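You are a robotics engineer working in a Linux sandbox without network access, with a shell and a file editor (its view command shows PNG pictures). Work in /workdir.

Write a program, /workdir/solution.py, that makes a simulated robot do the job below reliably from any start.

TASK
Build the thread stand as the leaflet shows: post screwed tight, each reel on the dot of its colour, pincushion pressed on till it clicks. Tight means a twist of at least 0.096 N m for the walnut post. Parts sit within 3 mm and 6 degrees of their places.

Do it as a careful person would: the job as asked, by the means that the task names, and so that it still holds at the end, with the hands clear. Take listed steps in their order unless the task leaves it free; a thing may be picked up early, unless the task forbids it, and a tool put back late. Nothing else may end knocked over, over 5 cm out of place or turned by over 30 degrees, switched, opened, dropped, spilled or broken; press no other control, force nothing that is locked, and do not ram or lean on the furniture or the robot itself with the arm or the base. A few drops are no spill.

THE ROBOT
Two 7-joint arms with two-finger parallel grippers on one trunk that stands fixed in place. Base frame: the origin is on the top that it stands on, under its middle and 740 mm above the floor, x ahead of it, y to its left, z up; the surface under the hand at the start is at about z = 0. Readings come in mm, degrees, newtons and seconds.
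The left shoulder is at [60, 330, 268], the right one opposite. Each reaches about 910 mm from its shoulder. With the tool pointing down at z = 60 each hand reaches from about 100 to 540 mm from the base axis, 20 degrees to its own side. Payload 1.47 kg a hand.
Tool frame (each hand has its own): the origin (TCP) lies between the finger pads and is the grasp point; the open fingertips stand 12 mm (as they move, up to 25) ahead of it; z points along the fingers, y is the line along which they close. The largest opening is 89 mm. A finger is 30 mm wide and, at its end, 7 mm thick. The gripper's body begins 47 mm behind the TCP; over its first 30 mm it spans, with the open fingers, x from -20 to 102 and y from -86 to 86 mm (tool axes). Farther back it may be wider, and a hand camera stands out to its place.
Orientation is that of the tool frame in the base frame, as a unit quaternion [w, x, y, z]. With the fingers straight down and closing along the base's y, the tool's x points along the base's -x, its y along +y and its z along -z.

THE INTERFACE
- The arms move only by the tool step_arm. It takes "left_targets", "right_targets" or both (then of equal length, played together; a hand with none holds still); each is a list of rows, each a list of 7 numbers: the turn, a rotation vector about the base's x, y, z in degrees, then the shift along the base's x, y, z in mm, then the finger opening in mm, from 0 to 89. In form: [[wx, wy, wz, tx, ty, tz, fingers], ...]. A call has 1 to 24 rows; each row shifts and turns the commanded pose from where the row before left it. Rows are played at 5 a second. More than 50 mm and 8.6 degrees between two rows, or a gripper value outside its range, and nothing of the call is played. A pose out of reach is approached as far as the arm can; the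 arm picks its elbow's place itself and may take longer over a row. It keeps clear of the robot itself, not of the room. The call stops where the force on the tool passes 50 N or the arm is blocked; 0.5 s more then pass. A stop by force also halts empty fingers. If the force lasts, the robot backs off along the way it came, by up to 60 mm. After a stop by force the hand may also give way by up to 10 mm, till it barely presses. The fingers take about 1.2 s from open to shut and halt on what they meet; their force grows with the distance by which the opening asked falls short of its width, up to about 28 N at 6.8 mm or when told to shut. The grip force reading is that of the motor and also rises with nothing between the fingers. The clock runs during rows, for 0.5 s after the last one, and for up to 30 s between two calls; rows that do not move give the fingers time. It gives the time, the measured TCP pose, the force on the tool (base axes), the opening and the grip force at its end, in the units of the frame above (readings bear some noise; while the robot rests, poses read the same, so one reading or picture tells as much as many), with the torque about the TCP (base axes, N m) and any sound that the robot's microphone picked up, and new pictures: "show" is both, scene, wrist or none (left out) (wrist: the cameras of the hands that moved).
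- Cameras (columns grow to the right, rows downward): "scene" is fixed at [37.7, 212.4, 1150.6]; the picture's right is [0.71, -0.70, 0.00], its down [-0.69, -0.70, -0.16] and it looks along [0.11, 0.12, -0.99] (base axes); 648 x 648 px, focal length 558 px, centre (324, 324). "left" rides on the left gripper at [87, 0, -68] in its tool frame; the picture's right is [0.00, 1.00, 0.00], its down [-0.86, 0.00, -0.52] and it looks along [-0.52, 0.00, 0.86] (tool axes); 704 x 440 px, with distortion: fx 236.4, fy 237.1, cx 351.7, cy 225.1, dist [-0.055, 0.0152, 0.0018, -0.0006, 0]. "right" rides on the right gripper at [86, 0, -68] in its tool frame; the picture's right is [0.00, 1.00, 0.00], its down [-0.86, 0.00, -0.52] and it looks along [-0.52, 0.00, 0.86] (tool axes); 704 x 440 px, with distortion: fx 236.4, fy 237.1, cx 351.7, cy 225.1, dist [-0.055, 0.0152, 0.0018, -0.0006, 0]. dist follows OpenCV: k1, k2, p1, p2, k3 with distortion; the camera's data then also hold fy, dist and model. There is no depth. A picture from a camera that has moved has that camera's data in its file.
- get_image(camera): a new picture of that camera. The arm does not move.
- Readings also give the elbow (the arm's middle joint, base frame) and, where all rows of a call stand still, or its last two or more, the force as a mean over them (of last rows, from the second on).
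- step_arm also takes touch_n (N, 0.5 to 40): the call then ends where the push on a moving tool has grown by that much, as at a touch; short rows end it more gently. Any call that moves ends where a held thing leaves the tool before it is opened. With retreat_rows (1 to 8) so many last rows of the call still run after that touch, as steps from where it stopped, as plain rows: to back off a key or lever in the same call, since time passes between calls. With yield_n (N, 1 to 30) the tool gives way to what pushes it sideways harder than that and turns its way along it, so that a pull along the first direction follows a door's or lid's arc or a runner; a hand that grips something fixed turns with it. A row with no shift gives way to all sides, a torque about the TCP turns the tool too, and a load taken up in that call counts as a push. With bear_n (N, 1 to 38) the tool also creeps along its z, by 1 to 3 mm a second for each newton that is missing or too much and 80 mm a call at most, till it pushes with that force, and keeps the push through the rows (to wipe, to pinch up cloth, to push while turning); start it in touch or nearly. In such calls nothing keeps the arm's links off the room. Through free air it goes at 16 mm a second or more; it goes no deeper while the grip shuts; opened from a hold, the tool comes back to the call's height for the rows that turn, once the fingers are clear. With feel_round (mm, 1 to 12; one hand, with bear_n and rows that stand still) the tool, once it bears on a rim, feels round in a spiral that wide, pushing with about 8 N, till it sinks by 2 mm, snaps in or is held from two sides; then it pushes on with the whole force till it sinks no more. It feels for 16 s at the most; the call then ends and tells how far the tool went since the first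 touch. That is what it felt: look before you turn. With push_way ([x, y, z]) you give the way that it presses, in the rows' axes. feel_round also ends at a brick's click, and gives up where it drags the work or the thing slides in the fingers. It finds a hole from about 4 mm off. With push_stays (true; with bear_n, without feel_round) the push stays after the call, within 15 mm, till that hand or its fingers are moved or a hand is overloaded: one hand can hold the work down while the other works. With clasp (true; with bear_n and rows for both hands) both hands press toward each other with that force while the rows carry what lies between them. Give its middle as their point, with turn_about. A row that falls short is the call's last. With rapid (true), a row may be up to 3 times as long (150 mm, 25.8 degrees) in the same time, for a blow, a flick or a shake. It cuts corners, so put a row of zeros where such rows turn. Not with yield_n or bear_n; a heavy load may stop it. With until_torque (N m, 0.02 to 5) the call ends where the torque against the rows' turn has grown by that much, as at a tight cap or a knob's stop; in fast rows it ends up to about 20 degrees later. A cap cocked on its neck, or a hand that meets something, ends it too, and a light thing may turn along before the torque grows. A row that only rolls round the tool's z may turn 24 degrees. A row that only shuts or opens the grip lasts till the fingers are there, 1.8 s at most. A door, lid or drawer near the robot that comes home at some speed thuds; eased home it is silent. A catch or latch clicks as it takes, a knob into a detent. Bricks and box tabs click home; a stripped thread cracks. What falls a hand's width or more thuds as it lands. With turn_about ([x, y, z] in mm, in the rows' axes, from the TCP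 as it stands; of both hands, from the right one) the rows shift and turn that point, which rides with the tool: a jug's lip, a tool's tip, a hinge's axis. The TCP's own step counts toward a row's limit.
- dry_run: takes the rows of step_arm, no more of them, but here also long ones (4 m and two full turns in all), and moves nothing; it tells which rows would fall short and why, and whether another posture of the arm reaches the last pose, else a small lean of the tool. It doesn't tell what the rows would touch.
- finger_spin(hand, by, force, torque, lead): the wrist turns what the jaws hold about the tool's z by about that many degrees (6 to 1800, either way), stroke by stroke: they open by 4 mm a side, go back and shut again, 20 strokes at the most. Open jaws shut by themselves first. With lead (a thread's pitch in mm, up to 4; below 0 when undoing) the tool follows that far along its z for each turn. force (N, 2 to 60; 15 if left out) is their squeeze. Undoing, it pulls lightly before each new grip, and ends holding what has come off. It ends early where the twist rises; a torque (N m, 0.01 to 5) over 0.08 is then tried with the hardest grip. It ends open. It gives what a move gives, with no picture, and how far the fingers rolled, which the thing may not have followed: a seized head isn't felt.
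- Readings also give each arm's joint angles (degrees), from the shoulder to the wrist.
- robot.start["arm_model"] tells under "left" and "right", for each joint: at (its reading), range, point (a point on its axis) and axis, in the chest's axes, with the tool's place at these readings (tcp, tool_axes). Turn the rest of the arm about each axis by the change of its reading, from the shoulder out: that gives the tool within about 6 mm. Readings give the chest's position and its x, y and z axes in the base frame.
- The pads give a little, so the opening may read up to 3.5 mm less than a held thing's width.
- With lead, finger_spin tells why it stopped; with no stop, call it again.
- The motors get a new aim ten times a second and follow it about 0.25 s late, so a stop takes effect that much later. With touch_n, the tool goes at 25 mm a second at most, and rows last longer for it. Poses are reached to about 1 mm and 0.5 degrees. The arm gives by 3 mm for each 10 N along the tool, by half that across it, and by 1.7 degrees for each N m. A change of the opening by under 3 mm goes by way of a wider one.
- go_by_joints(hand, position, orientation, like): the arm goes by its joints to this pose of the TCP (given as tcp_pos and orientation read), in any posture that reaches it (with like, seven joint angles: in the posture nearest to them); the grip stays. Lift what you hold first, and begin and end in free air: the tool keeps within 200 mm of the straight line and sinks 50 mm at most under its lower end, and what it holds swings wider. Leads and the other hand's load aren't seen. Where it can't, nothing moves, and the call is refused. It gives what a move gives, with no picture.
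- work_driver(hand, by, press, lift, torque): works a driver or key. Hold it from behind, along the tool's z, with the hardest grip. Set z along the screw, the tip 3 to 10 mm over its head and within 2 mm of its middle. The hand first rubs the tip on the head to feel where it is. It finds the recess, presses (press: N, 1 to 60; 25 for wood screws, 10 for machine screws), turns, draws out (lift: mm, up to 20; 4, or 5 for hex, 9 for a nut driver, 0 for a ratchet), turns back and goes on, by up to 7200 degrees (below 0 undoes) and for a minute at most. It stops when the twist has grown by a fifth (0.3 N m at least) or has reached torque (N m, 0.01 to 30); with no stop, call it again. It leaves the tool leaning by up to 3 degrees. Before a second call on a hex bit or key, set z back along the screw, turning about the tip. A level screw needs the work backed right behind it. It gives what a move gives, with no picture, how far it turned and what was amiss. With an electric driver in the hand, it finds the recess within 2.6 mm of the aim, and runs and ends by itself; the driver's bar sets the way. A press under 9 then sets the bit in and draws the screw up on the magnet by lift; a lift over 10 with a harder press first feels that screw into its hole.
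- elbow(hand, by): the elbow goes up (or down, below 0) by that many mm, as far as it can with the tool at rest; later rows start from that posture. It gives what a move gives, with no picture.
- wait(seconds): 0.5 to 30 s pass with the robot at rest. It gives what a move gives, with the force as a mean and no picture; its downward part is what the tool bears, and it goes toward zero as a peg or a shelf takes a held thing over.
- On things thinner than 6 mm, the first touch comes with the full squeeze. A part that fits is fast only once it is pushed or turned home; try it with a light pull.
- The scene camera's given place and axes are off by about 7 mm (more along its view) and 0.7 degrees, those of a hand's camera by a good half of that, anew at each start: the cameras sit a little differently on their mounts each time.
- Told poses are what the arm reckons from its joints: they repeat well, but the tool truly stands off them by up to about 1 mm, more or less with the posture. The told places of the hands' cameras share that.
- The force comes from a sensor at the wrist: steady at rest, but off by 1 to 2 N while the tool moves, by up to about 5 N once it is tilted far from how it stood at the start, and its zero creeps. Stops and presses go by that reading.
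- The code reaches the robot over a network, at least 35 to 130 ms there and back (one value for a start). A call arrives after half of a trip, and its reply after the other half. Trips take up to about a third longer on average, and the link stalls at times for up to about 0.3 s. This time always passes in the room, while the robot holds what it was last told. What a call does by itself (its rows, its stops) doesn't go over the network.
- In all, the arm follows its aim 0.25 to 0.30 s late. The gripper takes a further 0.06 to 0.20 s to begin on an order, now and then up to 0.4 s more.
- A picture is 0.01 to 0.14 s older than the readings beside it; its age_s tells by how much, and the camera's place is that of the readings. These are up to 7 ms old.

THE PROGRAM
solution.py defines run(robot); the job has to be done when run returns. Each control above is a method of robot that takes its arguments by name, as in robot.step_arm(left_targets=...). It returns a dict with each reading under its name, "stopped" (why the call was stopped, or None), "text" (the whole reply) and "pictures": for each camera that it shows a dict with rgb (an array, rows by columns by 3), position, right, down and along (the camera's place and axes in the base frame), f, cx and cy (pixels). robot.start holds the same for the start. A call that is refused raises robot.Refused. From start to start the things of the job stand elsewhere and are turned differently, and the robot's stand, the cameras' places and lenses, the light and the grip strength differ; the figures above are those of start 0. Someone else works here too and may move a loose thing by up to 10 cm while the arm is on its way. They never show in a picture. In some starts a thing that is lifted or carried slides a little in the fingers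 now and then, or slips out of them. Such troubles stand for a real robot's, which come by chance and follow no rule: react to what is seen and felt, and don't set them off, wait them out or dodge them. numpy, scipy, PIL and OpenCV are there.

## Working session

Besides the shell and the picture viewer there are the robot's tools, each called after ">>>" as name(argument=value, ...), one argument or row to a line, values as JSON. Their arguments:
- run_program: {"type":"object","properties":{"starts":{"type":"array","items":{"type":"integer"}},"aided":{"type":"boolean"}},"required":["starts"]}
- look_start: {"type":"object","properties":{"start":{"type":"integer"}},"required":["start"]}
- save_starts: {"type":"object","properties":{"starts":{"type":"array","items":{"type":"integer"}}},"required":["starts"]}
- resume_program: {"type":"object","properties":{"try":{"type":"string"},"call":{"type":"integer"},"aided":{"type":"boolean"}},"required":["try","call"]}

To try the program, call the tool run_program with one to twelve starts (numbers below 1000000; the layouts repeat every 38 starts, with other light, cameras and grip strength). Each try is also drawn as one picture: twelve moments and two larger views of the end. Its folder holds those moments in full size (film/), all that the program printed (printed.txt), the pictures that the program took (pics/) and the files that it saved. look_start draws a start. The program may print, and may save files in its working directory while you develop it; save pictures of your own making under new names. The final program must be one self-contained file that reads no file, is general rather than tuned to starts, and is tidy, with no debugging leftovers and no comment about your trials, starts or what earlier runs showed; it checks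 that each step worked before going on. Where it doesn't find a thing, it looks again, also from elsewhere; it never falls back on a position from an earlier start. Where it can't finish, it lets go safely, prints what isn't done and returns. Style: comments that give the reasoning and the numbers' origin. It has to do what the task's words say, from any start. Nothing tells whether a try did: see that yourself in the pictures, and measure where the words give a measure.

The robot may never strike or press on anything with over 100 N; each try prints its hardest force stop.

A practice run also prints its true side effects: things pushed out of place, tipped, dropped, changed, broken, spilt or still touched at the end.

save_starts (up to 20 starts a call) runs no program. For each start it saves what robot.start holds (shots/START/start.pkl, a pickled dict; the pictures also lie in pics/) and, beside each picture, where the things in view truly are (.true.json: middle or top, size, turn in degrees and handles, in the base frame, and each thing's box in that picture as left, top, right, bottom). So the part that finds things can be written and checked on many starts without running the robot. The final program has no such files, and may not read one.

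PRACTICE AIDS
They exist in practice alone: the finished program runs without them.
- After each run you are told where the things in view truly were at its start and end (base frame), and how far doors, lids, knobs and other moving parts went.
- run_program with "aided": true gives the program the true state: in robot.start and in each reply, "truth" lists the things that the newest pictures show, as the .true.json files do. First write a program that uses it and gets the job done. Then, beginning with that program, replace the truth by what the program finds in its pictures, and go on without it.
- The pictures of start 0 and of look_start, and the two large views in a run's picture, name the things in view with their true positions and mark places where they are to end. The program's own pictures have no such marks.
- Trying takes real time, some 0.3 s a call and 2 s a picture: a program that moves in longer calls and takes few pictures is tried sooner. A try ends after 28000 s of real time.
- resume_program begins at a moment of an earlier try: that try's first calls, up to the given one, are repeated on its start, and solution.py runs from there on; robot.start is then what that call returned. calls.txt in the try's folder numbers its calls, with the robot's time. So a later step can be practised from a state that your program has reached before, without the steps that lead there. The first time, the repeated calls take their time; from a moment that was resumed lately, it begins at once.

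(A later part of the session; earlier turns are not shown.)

```bash
cd /workdir && cat build.sh && wc -l src/*.py && cat src/a_base.py src/b_shapes.py
```

```text
#!/bin/bash
cd /workdir; cat src/*.py "$@" > solution.py; python -m py_compile solution.py && wc -l solution.py; rm -rf __pycache__
  114 src/a_base.py
  152 src/b_shapes.py
  196 src/c_view.py
  143 src/d_arm.py
  173 src/e_bench.py
  154 src/f_sight.py
  932 total
import functools
import itertools
from collections import namedtuple

import cv2
import numpy as np
from scipy import ndimage
from scipy.spatial import cKDTree
from scipy.spatial.distance import cdist
from scipy.spatial.transform import Rotation

UP = np.array([0.0, 0.0, 1.0])


class Setback(Exception):
    """A step did not work out; the caller looks again and makes a new attempt."""


# ---------------------------------------------------------------- geometry

def unit(v):
    return v / np.maximum(np.linalg.norm(v, axis=-1, keepdims=True), 1e-9)


def wrap(angle, period=360.0):
    return (angle + period / 2) % period - period / 2


def heading(angle):
    """The level unit vector at this angle from the base's x."""
    return np.array([np.cos(np.radians(angle)), np.sin(np.radians(angle)), 0.0])


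def bearing(v):
    return float(np.degrees(np.arctan2(v[1], v[0])))


def spread(a, b):
    """The level distance between two points."""
    return float(np.hypot(a[0] - b[0], a[1] - b[1]))


def angle_between(a, b):
    return float(np.degrees(np.arccos(np.clip(unit(a) @ unit(b), -1, 1))))


def turn(rotvec):
    return Rotation.from_rotvec(rotvec, degrees=True).as_matrix()


def rotvec(matrix):
    return Rotation.from_matrix(matrix).as_rotvec(degrees=True)


def swing(start, end):
    """The least turn that takes one direction into another."""
    return turn(unit(np.cross(start, end)) * angle_between(start, end))


@functools.lru_cache(maxsize=4096)
def tool_axes(azimuth, tilt=0.0):
    """A tool that points down with its camera towards `azimuth`, then leans about the line
    on which the fingers close: a positive tilt lifts the camera's side."""
    x = heading(azimuth)
    return np.column_stack([x, np.cross(-UP, x), -UP]) @ turn([0, tilt, 0])


class Pose(namedtuple("Pose", "p R")):
    """Place and axes of a tool or of a part."""

    def shifted(self, by):
        return Pose(self.p + by, self.R)

    def raised(self, by):
        return Pose(self.p + by * UP, self.R)

    def turned(self, matrix, about):
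        return Pose(about + matrix @ (self.p - about), matrix @ self.R)

    def outward(self, local):
        return np.asarray(local) @ self.R.T + self.p

    def inward(self, points):
        return (np.asarray(points) - self.p) @ self.R

    def carrying(self, other):
        return Pose(self.outward(other.p), self.R @ other.R)

    def inverse(self):
        return Pose(-self.R.T @ self.p, self.R.T)

    @property
    def axis(self):
        return self.R[:, 2]

    @property
    def azimuth(self):
        return bearing(self.R[:, 1]) + 90

    @property
    def tilt(self):
        return float(np.degrees(np.arctan2(self.R[2, 0], -self.R[2, 2])))


def tool_pose(p, azimuth, tilt=0.0):
    return Pose(np.array(p, float), tool_axes(azimuth, tilt))


def between(a, b, step=45.0):
    """Poses on the straight way from a (left out) to b, within the limits of a row."""
    change = rotvec(b.R @ a.R.T)
    n = int(np.ceil(max(1, np.linalg.norm(b.p - a.p) / step, np.linalg.norm(change) / 8)))
    return [Pose(a.p + (b.p - a.p) * k / n, turn(change * k / n) @ a.R) for k in range(1, n + 1)]


# ---------------------------------------------------------------- the parts and the hand

class Lathe:
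    """A turned solid. Its profile runs from the bottom up as (radius, height) pairs; a third
    entry marks a ring where the surface or its colour breaks, so that it always shows."""

    def __init__(self, profile, at=(0.0, 0.0)):
        self.r, self.z = np.array([q[:2] for q in profile], float).T
        self.marked = [len(q) > 2 for q in profile]
        self.at = np.array([*at, 0.0])

    def cones(self, inset):
        """Its solid stretches, shrunk by `inset`: rows of x, y, bottom, top, radius at the bottom, slope."""
        return [(*self.at[:2], z0 + inset, z1 - inset, r0 + (r1 - r0) * inset / (z1 - z0) - inset, (r1 - r0) / (z1 - z0))
                for r0, r1, z0, z1 in zip(self.r, self.r[1:], self.z, self.z[1:]) if z1 - z0 > 3 * inset]

    def outline(self, eye, spacing):
        """Points and directions of the rings and flanks that show as edges from `eye`."""
        eye = eye - self.at
        reach, toward = np.hypot(eye[0], eye[1]), np.arctan2(eye[1], eye[0])
        r, z = np.r_[0, self.r, 0], np.r_[self.z[0], self.z, self.z[-1]]
        dr, dz = np.diff(r), np.diff(z)
        points, ways = [], []
        for k in range(1, len(r) - 1):
            count = max(10, int(2 * np.pi * r[k] / spacing))
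            phi = (np.arange(count) + 0.5) * 2 * np.pi / count
            below, above = [(reach * np.cos(phi) - r[k]) * dz[j] > (eye[2] - z[k]) * dr[j] for j in (k - 1, k)]
            phi = toward + phi[(below | above) if self.marked[k - 1] else (below ^ above)]
            points.append(np.c_[r[k] * np.cos(phi), r[k] * np.sin(phi), 0 * phi + z[k]])
            ways.append(np.c_[-np.sin(phi), np.cos(phi), 0 * phi])
            if dz[k] < 1.5:
                continue
            graze = (r[k] + dr[k] / dz[k] * (eye[2] - z[k])) / max(reach, 1e-6)
            if abs(graze) < 0.97:
                count = max(1, int(dz[k] * np.hypot(reach, 1) / np.linalg.norm(eye) / spacing + 0.5))
                share = (np.arange(count)[:, None] + 0.5) / count
                for phi in toward + np.arccos(graze) * np.array([-1, 1]):
                    out = np.array([np.cos(phi), np.sin(phi), 0])
                    points.append(r[k] * out + z[k] * UP + share * (dr[k] * out + dz[k] * UP))
                    ways.append(np.tile(unit(dr[k] * out + dz[k] * UP), (count, 1)))
        return np.vstack(points) + self.at, np.vstack(ways)

    def skin(self, spacing):
        """Points all over its sides and its top."""
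        heights = np.unique(np.r_[self.z, np.arange(self.z[0], self.z[-1], 1.5 * spacing)])
        rings = [(np.interp(z, self.z, self.r), z) for z in heights]
        rings += [(r, self.z[-1]) for r in np.arange(0.1, self.r[-1], 2 * spacing)]
        return self.at + np.array([r * heading(a) + z * UP for r, z in rings
                                   for a in np.linspace(0, 360, int(2 * np.pi * r / spacing) + 5)[1:]])


class Bore:
    """The mouth of a hole in a flat face; `facing` is +1 on a top and -1 on an underside."""

    def __init__(self, radius, z, facing):
        self.radius, self.z, self.facing = radius, z, facing

    def outline(self, eye, spacing):
        count = max(14, int(2 * np.pi * self.radius / spacing)) if (eye[2] - self.z) * self.facing > 15 else 0
        phi = np.arange(count) * 2 * np.pi / max(count, 1)
        return (np.c_[self.radius * np.cos(phi), self.radius * np.sin(phi), 0 * phi + self.z],
                np.c_[-np.sin(phi), np.cos(phi), 0 * phi])


class Shape:
    """A part's form. Its origin is the middle of its underside, and its z is its axis."""

    def __init__(self, solids, bores=()):
        self.solids, self.bores = solids, list(bores)
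        self.skin = np.vstack([solid.skin(6) for solid in solids])
        self.cones = np.array([cone for solid in solids for cone in solid.cones(0.25)]).T
        self.height = max(solid.z[-1] for solid in solids)
        self.radius = max(solid.r.max() for solid in solids)

    def middle(self, pose):
        return pose.outward([0, 0, self.height / 2])

    def bottom(self, pose):
        return pose.p[2] + (self.skin @ pose.R[2]).min()

    def resting(self, at, level, axes):
        """The pose with these axes in which its middle is over `at` and it rests on the level."""
        pose = Pose(np.r_[at[:2], 0] - axes[:, 2] * self.height / 2, axes)
        return pose.raised(level - self.bottom(pose))

    def covers(self, points, eye):
        """Which of the points this shape hides from the eye (all in the shape's frame)."""
        x, y, bottom, top, radius, slope = self.cones
        (px, py, pz), (wx, wy, wz) = points.T[..., None], (eye - points + 1e-6).T[..., None]
        first, last = np.sort([(bottom - pz) / wz, (top - pz) / wz], axis=0).clip(0, 1)
        # Along the line of sight, the squared distance from the axis less the squared radius is a parabola.
        px, py, radius, growth = px - x, py - y, radius + slope * (pz - bottom), slope * wz
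        a, b, c = wx ** 2 + wy ** 2 - growth ** 2, px * wx + py * wy - radius * growth, px ** 2 + py ** 2 - radius ** 2
        at = np.array([first, last, np.clip(-b / np.maximum(a, 1e-6), first, last)])
        return ((first < last) & (((a * at + 2 * b) * at + c).min(axis=0) < 0)).any(axis=1)

    def outline(self, eye, spacing):
        points, ways = map(np.vstack, zip(*[q.outline(eye, spacing) for q in self.solids + self.bores]))
        shown = ~self.covers(points, eye)
        return points[shown], ways[shown]


# The parts' sizes in mm, as the hands' cameras measure them.
EDGE = "edge"
FOOT_TOP, BOSS_TOP, STUD_TOP, PEG_CIRCLE, PEG_TOP, DOT_RADIUS = 16.0, 21.5, 33.0, 48.2, 64.8, 20.75
SHOULDER, SPIGOT_TOP = 75.0, 112.0          # of the post, from its bottom
STUB_CIRCLE, TIER_TOP, STUB_TOP = 41.2, 7.0, 21.3
# The dots' bearings in the foot's frame, whose x runs from blue to green as in the leaflet's
# view from above. The thimbles stand on that x too.
DOTS = {"green": 45.0, "blue": 135.0, "red": 225.0, "yellow": 315.0}
PEGS = {colour: PEG_CIRCLE * heading(angle) for colour, angle in DOTS.items()}
STUBS = [STUB_CIRCLE * heading(0), STUB_CIRCLE * heading(180)]

FOOT = Shape([Lathe([(76, 0), (76, 11.4), (72.6, FOOT_TOP, EDGE)]),
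              Lathe([(12.8, FOOT_TOP), (12.8, BOSS_TOP, EDGE)]), Lathe([(3.6, BOSS_TOP), (3.6, STUD_TOP)])]
             + [Lathe([(DOT_RADIUS, FOOT_TOP), (DOT_RADIUS, FOOT_TOP + 0.2, EDGE)], at[:2]) for at in PEGS.values()]
             + [Lathe([(2.6, FOOT_TOP), (2.6, PEG_TOP)], at[:2]) for at in PEGS.values()])
POST = Shape([Lathe([(11.9, 0), (11.9, 13, EDGE), (9.9, 13.1, EDGE), (8.3, 58.5), (11.4, 72), (11.4, SHOULDER, EDGE),
                     (4.8, SHOULDER + 0.1), (4.8, SPIGOT_TOP, EDGE)])])
REEL = Shape([Lathe([(16.1, 0), (16.1, 4, EDGE), (14.5, 4.1, EDGE), (14.5, 37.9, EDGE), (16.1, 38, EDGE), (16.1, 42, EDGE)])],
             [Bore(3.2, 42, 1), Bore(3.2, 0, -1)])
TIER = Shape([Lathe([(56.3, 0), (56.3, TIER_TOP, EDGE)]), Lathe([(12, TIER_TOP, EDGE), (12, 25, EDGE)])]
             + [Lathe([(5.8, TIER_TOP, EDGE), (5.8, STUB_TOP - 2), (4.3, STUB_TOP)], at[:2]) for at in STUBS],
             [Bore(5.2, 25, 1)])
THIMBLE = Shape([Lathe([(9.5, 0), (9.5, 3.3), (8.7, 3.9, EDGE), (7.4, 18.5), (5.9, 21.5, EDGE)])], [Bore(6.8, 0, -1)])
CUSHION = Shape([Lathe([(10.5, 0), (10.5, 13), (15, 15), (20.4, 20), (22.1, 26), (22.1, 32), (20.1, 38), (15, 42), (7, 44)])])


def fingertip(opening):
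    """The fingers swing on links of 55 mm, which takes their tips from 12 to 25 mm ahead of the TCP."""
    return np.sqrt(55 ** 2 - (opening / 2 - 9) ** 2) - 30


@functools.lru_cache
def hand_boxes(opening):
    """The hand as boxes (low corner, high corner) in the tool's frame: the fingers with their
    links, the body, and last the camera on its bracket."""
    half, tip = opening / 2, fingertip(opening)
    finger = [((-15, half, tip - 22), (15, half + 7.5, tip)),
              ((-15, half, tip - 48), (15, half + 14, tip - 22)),
              ((-17, half + 4, tip - 68), (17, half + 30, tip - 42)),
              ((-21, 0, -77), (21, 0.65 * half + 57, -47))]
    mirrored = [((lo[0], -hi[1], lo[2]), (hi[0], -lo[1], hi[2])) for lo, hi in finger]
    body = [((-38, -55, -150), (38, 55, -77)), ((-46, -46, -290), (46, 46, -150))]
    camera = [((20, -22, -135), (103, 22, -47))]
    return np.array(finger + mirrored + body + camera, float)


def hand_bottom(tool, opening):
    """The height of the hand's lowest corner."""
    return tool.p[2] + (hand_boxes(opening) * tool.R[2]).min(axis=1).sum(axis=1).min()
```

```bash
cd /workdir && cat src/c_view.py src/d_arm.py
```

```text
# ---------------------------------------------------------------- pictures

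def sample(image, pixels):
    """The image's values at these (column, row) places, interpolated; 0 outside."""
    flat = np.asarray(pixels, np.float32).reshape(-1, 2)
    padded = np.pad(flat, ((0, -len(flat) % 1024 + 1024), (0, 0))).reshape(-1, 1024, 2)
    values = cv2.remap(image, padded, None, cv2.INTER_LINEAR).reshape(-1, *image.shape[2:])
    return values[:len(flat)].reshape(*np.shape(pixels)[:-1], *image.shape[2:])


class View:
    """A picture of a hand's camera, with all that is needed to measure in it."""

    def __init__(self, picture, arm):
        self.arm, self.tool, self.opening = arm, arm.pose, arm.width
        self.rgb = picture["rgb"]
        axes = np.column_stack([picture[name] for name in ("right", "down", "along")])
        self.given = Pose(np.array(picture["position"], float), Rotation.from_matrix(axes).as_matrix())
        self.focal = np.array([picture["f"], picture.get("fy", picture["f"])])
        self.centre = np.array([picture["cx"], picture["cy"]])
        self.dist = np.array(picture.get("dist", np.zeros(5)), float)
        self.covering = []      # (shape, pose) of the known things that may hide others
        self.kept = {}

    @property
    def camera(self):
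        return self.given.carrying(self.arm.lens)

    def pixels(self, local):
        """Projects points of the camera's frame; those outside its field land far off."""
        k1, k2, p1, p2, k3 = self.dist
        depth = np.maximum(local[..., 2], 1e-3)
        x, y = np.clip(local[..., 0] / depth, -2.5, 2.5), np.clip(local[..., 1] / depth, -2.5, 2.5)
        r2 = x * x + y * y
        radial = 1 + r2 * (k1 + r2 * (k2 + r2 * k3))
        bent = np.stack([x * radial + 2 * p1 * x * y + p2 * (r2 + 2 * x * x),
                         y * radial + 2 * p2 * x * y + p1 * (r2 + 2 * y * y)], axis=-1)
        return bent * self.focal + self.centre

    def project(self, points):
        return self.pixels(self.camera.inward(points))

    def rays(self, pixels):
        """Directions, in the base frame, of the rays through these pixels."""
        matrix = np.array([[self.focal[0], 0, self.centre[0]], [0, self.focal[1], self.centre[1]], [0, 0, 1]])
        flat = cv2.undistortPoints(np.reshape(pixels, (-1, 1, 2)).astype(float), matrix, self.dist)[:, 0]
        return unit(np.c_[flat, np.ones(len(flat))] @ self.camera.R.T)

    def behind_hand(self, points, margin):
        """Which points the hand's own fingers and body hide, taken `margin` mm fatter."""
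        eye = self.tool.inward(self.camera.p)
        boxes = hand_boxes(round(self.opening))[:9]
        way = self.tool.inward(points)[:, None] - eye + 1e-9
        one, other = (boxes[:, 0] - margin - eye) / way, (boxes[:, 1] + margin - eye) / way
        enters, leaves = np.minimum(one, other).max(axis=2), np.maximum(one, other).min(axis=2)
        return ((enters < leaves) & (enters > 0) & (enters < 1)).any(axis=1)

    def behind_pillars(self, points):
        """Which points the arms' columns or the mast hide, or are inside them."""
        way = (self.camera.p - points)[..., :2]
        hidden = False
        for pillar in self.arm.pillars:
            offset = pillar.at[:2] - points[..., :2]
            share = ((offset * way).sum(axis=-1) / ((way ** 2).sum(axis=-1) + 1e-6)).clip(0, 1)
            hidden |= np.linalg.norm(offset - share[..., None] * way, axis=-1) < pillar.r[0] - 8
        return hidden

    def inside(self, pixels, border=4):
        size = np.array(self.rgb.shape[1::-1])
        return ((pixels > border) & (pixels < size - 1 - border)).all(axis=-1)

    def remember(self, key, make):
        if key not in self.kept:
            self.kept[key] = make()

    @property
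    def clear(self):
        """1 where the picture shows the room and not the hand."""
        def make():
            rows, columns = np.mgrid[2:self.rgb.shape[0]:4, 2:self.rgb.shape[1]:4]
            far = self.camera.p + 400 * self.rays(np.stack([columns, rows], axis=-1))
            hidden = self.behind_hand(far, 2.5).reshape(rows.shape)
            return cv2.resize((~hidden).astype(np.uint8), self.rgb.shape[1::-1], interpolation=cv2.INTER_NEAREST)
        return self.remember("clear", make)

    def shows(self, points):
        pixels = self.project(points)
        return self.inside(pixels) & (sample(self.clear, pixels) > 0) & ~self.behind_pillars(points)

    @property
    def tones(self):
        """Lightness, redness and blueness as logarithms of ratios, so that exposure and colour
        cast only add a constant; the table's own tone is taken off, which removes that."""
        def make():
            red, green, blue = np.moveaxis(np.log(self.rgb.astype(np.float32) + 12), -1, 0)
            tones = np.dstack([(red + green + blue) / 3, red - green, blue - (red + green) / 2])
            some = cv2.resize(tones, None, fx=0.125, fy=0.125, interpolation=cv2.INTER_AREA).reshape(-1, 3)
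            # Under any light the table is the commonest bright thing of a yellowish hue.
            wood = some[(some[:, 2] < -0.15) & (some[:, 1] < -0.6 * some[:, 2]) & (some[:, 1] > -0.05)
                        & (some[:, 0] > np.log(70))]
            return tones - np.median(wood if len(wood) > 50 else some, axis=0)
        return self.remember("tones", make)

    @property
    def texture(self):
        """How full of edges each neighbourhood is, and how many of them run across the others:
        the latter is high on small things and nil on wood grain and straight rims."""
        def make():
            tones = cv2.GaussianBlur(self.tones * np.float32([1, 2.5, 2]), (0, 0), 1)
            gx, gy = cv2.Scharr(tones, -1, 1, 0) / 32, cv2.Scharr(tones, -1, 0, 1) / 32
            squared = gx * gx + gy * gy
            xx, yy, xy = (cv2.GaussianBlur((a * b).sum(-1) / (squared.sum(-1) + 0.04 ** 2), (0, 0), 4)
                          for a, b in ((gx, gx), (gy, gy), (gx, gy)))
            edges = cv2.GaussianBlur(squared[..., 0] / (squared[..., 0] + 0.06 ** 2), (0, 0), 5)
            return np.dstack([edges, xx + yy - np.hypot(xx - yy, 2 * xy)])
        return self.remember("texture", make)

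    def grain(self, level):
        """How the edges run, at 1 / 2**level of the size: twice the gradient's angle as a vector
        whose length goes to 1 on a clear edge of any contrast."""
        def make():
            tones = self.tones * np.float32([1, 2.5, 2])
            for _ in range(level):
                tones = cv2.pyrDown(tones)
            gx, gy = cv2.Scharr(tones, -1, 1, 0) / 32, cv2.Scharr(tones, -1, 0, 1) / 32
            xx, yy, xy = (gx * gx).sum(-1), (gy * gy).sum(-1), (gx * gy).sum(-1)
            field = np.dstack([xx - yy, 2 * xy]) / (xx + yy + 0.05 ** 2)[..., None]
            return cv2.GaussianBlur(field, (0, 0), 0.6)
        return self.remember(("grain", level), make)

    def trace(self, shape, seen, spacing=3.0):
        """The shape's edges that show, when it has the pose `seen` in the camera's frame: their
        points in the shape's frame, their pixels and their normals. Spacing is in pixels."""
        distance = np.linalg.norm(seen.outward([0, 0, shape.height / 2]))
        points, ways = shape.outline(seen.inverse().p, spacing * distance / self.focal[0])
        local = seen.outward(points)
        pixels = self.pixels(local)
        world = self.camera.outward(local)
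        shown = self.inside(pixels) & ~self.behind_hand(world, 1.0)
        for other, pose in self.covering:
            if other is not shape or np.linalg.norm(pose.p - self.camera.outward(seen.p)) > 12:
                shown &= ~other.covers(pose.inward(world), pose.inward(self.camera.p))
        along = unit(self.pixels(seen.outward(points + 0.2 * ways)) - pixels)
        return points[shown], pixels[shown], np.c_[-along[:, 1], along[:, 0]][shown]

    def edges_near(self, pixels, normals, reach):
        """For each pixel, how far along its normal the nearest clear edge lies, and its weight."""
        image = self.remember("colours", lambda: cv2.GaussianBlur(self.rgb.astype(np.float32), (0, 0), 0.6))
        steps = np.arange(-reach - 1.5, reach + 1.6, 0.5)
        across = pixels[:, None] + steps[:, None] * normals[:, None]
        aside = np.c_[-normals[:, 1], normals[:, 0]][:, None]
        colours = sum(sample(image, across + k * aside) for k in (-1, 0, 1)) / 3
        change = (colours[:, 2:] - colours[:, :-2]) / (colours.mean(axis=(1, 2), keepdims=True) + 25)
        grey = change.mean(axis=2, keepdims=True)
        slope = np.sqrt(grey[..., 0] ** 2 + 4 * ((change - grey) ** 2).sum(axis=2))
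        before, here, after = slope[:, :-2], slope[:, 1:-1], slope[:, 2:]
        offsets = steps[2:-2] + 0.25 * (after - before) / np.maximum(2 * here - before - after, 1e-6)
        merit = np.where((here >= before) & (here > after), here / (1 + (steps[2:-2] / reach) ** 2), 0)
        best = (np.arange(len(pixels)), merit.argmax(axis=1))
        strength = np.where(merit[best] > 0, here[best], 0)
        return np.where(strength > 0, offsets[best], 0), strength ** 2 / (strength ** 2 + 0.05 ** 2)


def fit(views, shape, seen_by, spreads, reaches=(4, 2.5, 1.5, 1.5)):
    """Moves a shape until its outline lies on the edges in the views. seen_by(x, view) is its
    pose in a view's camera frame for the unknowns x, which start at 0 and are expected within
    `spreads`. Returns x and the share of the outline that found an edge within a pixel."""
    spreads = np.array(spreads, float)
    x, support = np.zeros(len(spreads)), 0.0
    for reach in reaches:
        marks = []
        for view in views:
            points, pixels, normals = view.trace(shape, seen_by(x, view))
            if len(points) >= 8:
                offsets, weights = view.edges_near(pixels, normals, reach)
                marks.append((view, points, pixels + offsets[:, None] * normals, normals, weights))
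        if not marks:
            return x, 0.0

        def gaps(x):
            return np.concatenate([((view.pixels(seen_by(x, view).outward(points)) - found) * normals).sum(axis=1)
                                   for view, points, found, normals, _ in marks])

        weights = np.concatenate([mark[4] for mark in marks])
        for _ in range(4):
            gap = gaps(x)
            slopes = np.column_stack([(gaps(x + 0.01 * one) - gap) / 0.01 for one in np.eye(len(x))])
            # Edges are good to about half a pixel, but neighbours err together: hence the low trust.
            trust = weights / (1 + (gap / (0.35 * reach)) ** 2)
            x = x - np.linalg.solve(slopes.T @ (trust[:, None] * slopes) + np.diag(spreads ** -2),
                                    slopes.T @ (trust * gap) + x / spreads ** 2)
        support = float(np.mean(weights * (np.abs(gaps(x)) < 1.0)))
    return x, support


# ---------------------------------------------------------------- the arms

# From arm_model: shoulder to elbow, elbow to wrist, and the wrist's offsets to the TCP.
UPPER_ARM, FOREARM, WRIST_ASIDE, WRIST_BEHIND = 297.7, 351.2, 76.0, 246.8
# The elbow's range keeps the wrist 134 to 649 mm from the shoulder; some is held in reserve.
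WRIST_NEAREST, WRIST_FARTHEST = 142.0, 644.0
ROLL_LIMIT = 158.0      # the last joint ends at 175 degrees, and the elbow's drift takes some
WIDE_OPEN = 88.0


class Arm:
    """One arm: its readings, the pose that it was told, and its ways of moving."""

    def __init__(self, robot, side):
        self.robot, self.side = robot, side
        model = robot.start["arm_model"][side]
        self.shoulder = np.add(robot.start["chest position"], model["point"][0])
        self.sense = np.sign(model["axis"][0][2])   # whether its first joint counts up or down
        # The arms' columns and the scene camera's mast, as thick as the robot's own guard takes them.
        self.pillars = [Lathe([(64, 0), (64, 330)], self.shoulder[:2] * [1, flip]) for flip in (1, -1)]
        self.pillars.append(Lathe([(52, 0), (52, 130)]))
        self.read(robot.start)
        self.told = self.pose
        self.opening = min(WIDE_OPEN, self.width)
        self.lens = Pose(np.zeros(3), np.eye(3))    # the camera's true pose in its given one
        self.load = None                            # the part in the fingers
        self.grasp = None                           # and its pose in the tool's frame

    def read(self, reply):
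        w, x, y, z = reply[self.side + "_orientation"]
        self.pose = Pose(np.array(reply[self.side + "_tcp_pos"], float),
                         Rotation.from_quat([x, y, z, w]).as_matrix())
        self.width = reply[self.side + "_gripper_width"]
        self.force = np.array(reply.get(self.side + "_mean force", reply[self.side + "_ft_force"]))
        self.joints = np.array(reply[self.side + "_joint angles"])
        self.reply = reply
        self.stopped = reply["stopped"] or ""

    def radius(self, p):
        return spread(p, self.shoulder)

    def bearing(self, p):
        return bearing(p - self.shoulder)

    def around(self, radius, angle, z):
        """The point at this distance and bearing from the arm's own axis."""
        return self.shoulder * [1, 1, 0] + radius * heading(angle) + z * UP

    def posture(self, pose):
        """Wrist, elbow and last joint's angle with the elbow up, as the arm holds it by itself."""
        flange = pose.p - WRIST_BEHIND * pose.axis
        aside = unit(np.cross(pose.axis, heading(self.bearing(flange) + 90)))
        wrist = flange - WRIST_ASIDE * aside
        span = np.linalg.norm(wrist - self.shoulder)
        line = (wrist - self.shoulder) / span
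        along = (UPPER_ARM ** 2 - FOREARM ** 2 + span ** 2) / (2 * span)
        across = np.sqrt(max(UPPER_ARM ** 2 - along ** 2, 0))
        outer = np.cross(line, heading(self.bearing(flange) + 90))
        return wrist, self.shoulder + along * line + across * outer, bearing(aside @ pose.R)

    def strain(self, pose):
        """0 for an easy pose, up to 1 at the end of the arm's ranges, infinite beyond."""
        wrist, _, roll = self.posture(pose)
        span = np.linalg.norm(wrist - self.shoulder)
        strain = max(0.0, (WRIST_NEAREST + 40 - span) / 40, (span - WRIST_FARTHEST + 30) / 30,
                     (abs(roll) - ROLL_LIMIT + 50) / 50)
        return strain if strain <= 1 else np.inf

    def arc(self, a, b):
        """Poses from a (left out) to b that swing round the arm's own axis, so that neither
        the first nor the last joint has to pass its end."""
        def polar(pose):
            angle = self.bearing(pose.p)
            return np.array([self.radius(pose.p), angle, pose.p[2],
                             wrap(pose.azimuth - angle), pose.tilt])

        def pose_at(share):
            radius, angle, z, roll, tilt = first + share * change
            askew = turn(rotvec(leans[1] @ leans[0].T) * share) @ leans[0]
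            return Pose(self.around(radius, angle, z), tool_axes(angle + roll, tilt) @ askew)

        first, change = polar(a), polar(b) - polar(a)
        leans = [tool_axes(pose.azimuth, pose.tilt).T @ pose.R for pose in (a, b)]
        sweep = np.radians(change[1]) * max(self.radius(a.p), self.radius(b.p))
        turning = np.hypot(change[1] + change[3], change[4]) + np.linalg.norm(rotvec(leans[1] @ leans[0].T))
        n = int(np.ceil(max(1, np.linalg.norm([change[0], sweep, change[2]]) / 46, turning / 8.2)))
        return [pose_at(k / n) for k in range(1, n + 1)]

    def rows(self, poses):
        return [[*map(float, rotvec(b.R @ a.R.T)), *map(float, b.p - a.p), float(self.opening)]
                for a, b in zip([self.told] + poses, poses)]

    def manages(self, poses):
        """Whether the robot itself sees no obstacle in its joints or its body on this way."""
        kept = np.unique(np.linspace(0, len(poses) - 1, 24).round().astype(int))
        rows = self.rows([poses[k] for k in kept])
        try:
            return "short" not in self.robot.dry_run(**{self.side + "_targets": rows})["text"]
        except self.robot.Refused:
            return False

    def play(self, poses, **options):
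        """Runs through the poses; tells whether the last one was reached without a stop."""
        for k in range(0, len(poses), 24):
            part = poses[k:k + 24]
            self.read(self.robot.step_arm(**{self.side + "_targets": self.rows(part)}, **options))
            miss = self.pose.p - part[-1].p
            if self.stopped or np.linalg.norm(miss) > 4 or np.linalg.norm(rotvec(self.pose.R @ part[-1].R.T)) > 3:
                self.told = self.pose
                return False
            # The joints stick by some tenths of a millimetre, now this way and now that, so the
            # readings are only blended into what the arm is taken to have been told.
            self.told = Pose(part[-1].p + 0.3 * miss,
                             turn(0.3 * rotvec(self.pose.R @ part[-1].R.T)) @ part[-1].R)
        return True

    def line(self, goal, step=45.0, **options):
        return self.play(between(self.told, goal, step), **options)

    def set_fingers(self, opening):
        self.opening = opening
        told = self.told
        self.play([told])
        if not self.stopped:
            self.told = told

    def call(self, control, **arguments):
        """A control that moves the arm by itself and leaves it told to stay where it is."""
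        self.read(getattr(self.robot, control)(hand=self.side, **arguments))
        self.told = self.pose

    def drifted(self, by):
        """The elbow drifts sideways as the tool rolls, till the arm's ranges are no longer as reckoned."""
        return abs(wrap(self.joints[0] * self.sense - self.bearing(self.posture(self.pose)[0]))) > by

    def straighten(self):
        """Brings back the plain posture, with the arm in one upright plane, and leaves the tool where it is."""
        angle, pose = self.bearing(self.pose.p), self.told
        plain = self.joints * [0, 1, 0, 1, 0, 1, 0]
        plain[[0, 6]] = self.sense * angle, -self.sense * wrap(pose.azimuth - angle)
        x, y, z, w = Rotation.from_matrix(pose.R).as_quat()
        self.call("go_by_joints", position=pose.p.tolist(), orientation=[w, x, y, z], like=plain.tolist())
```

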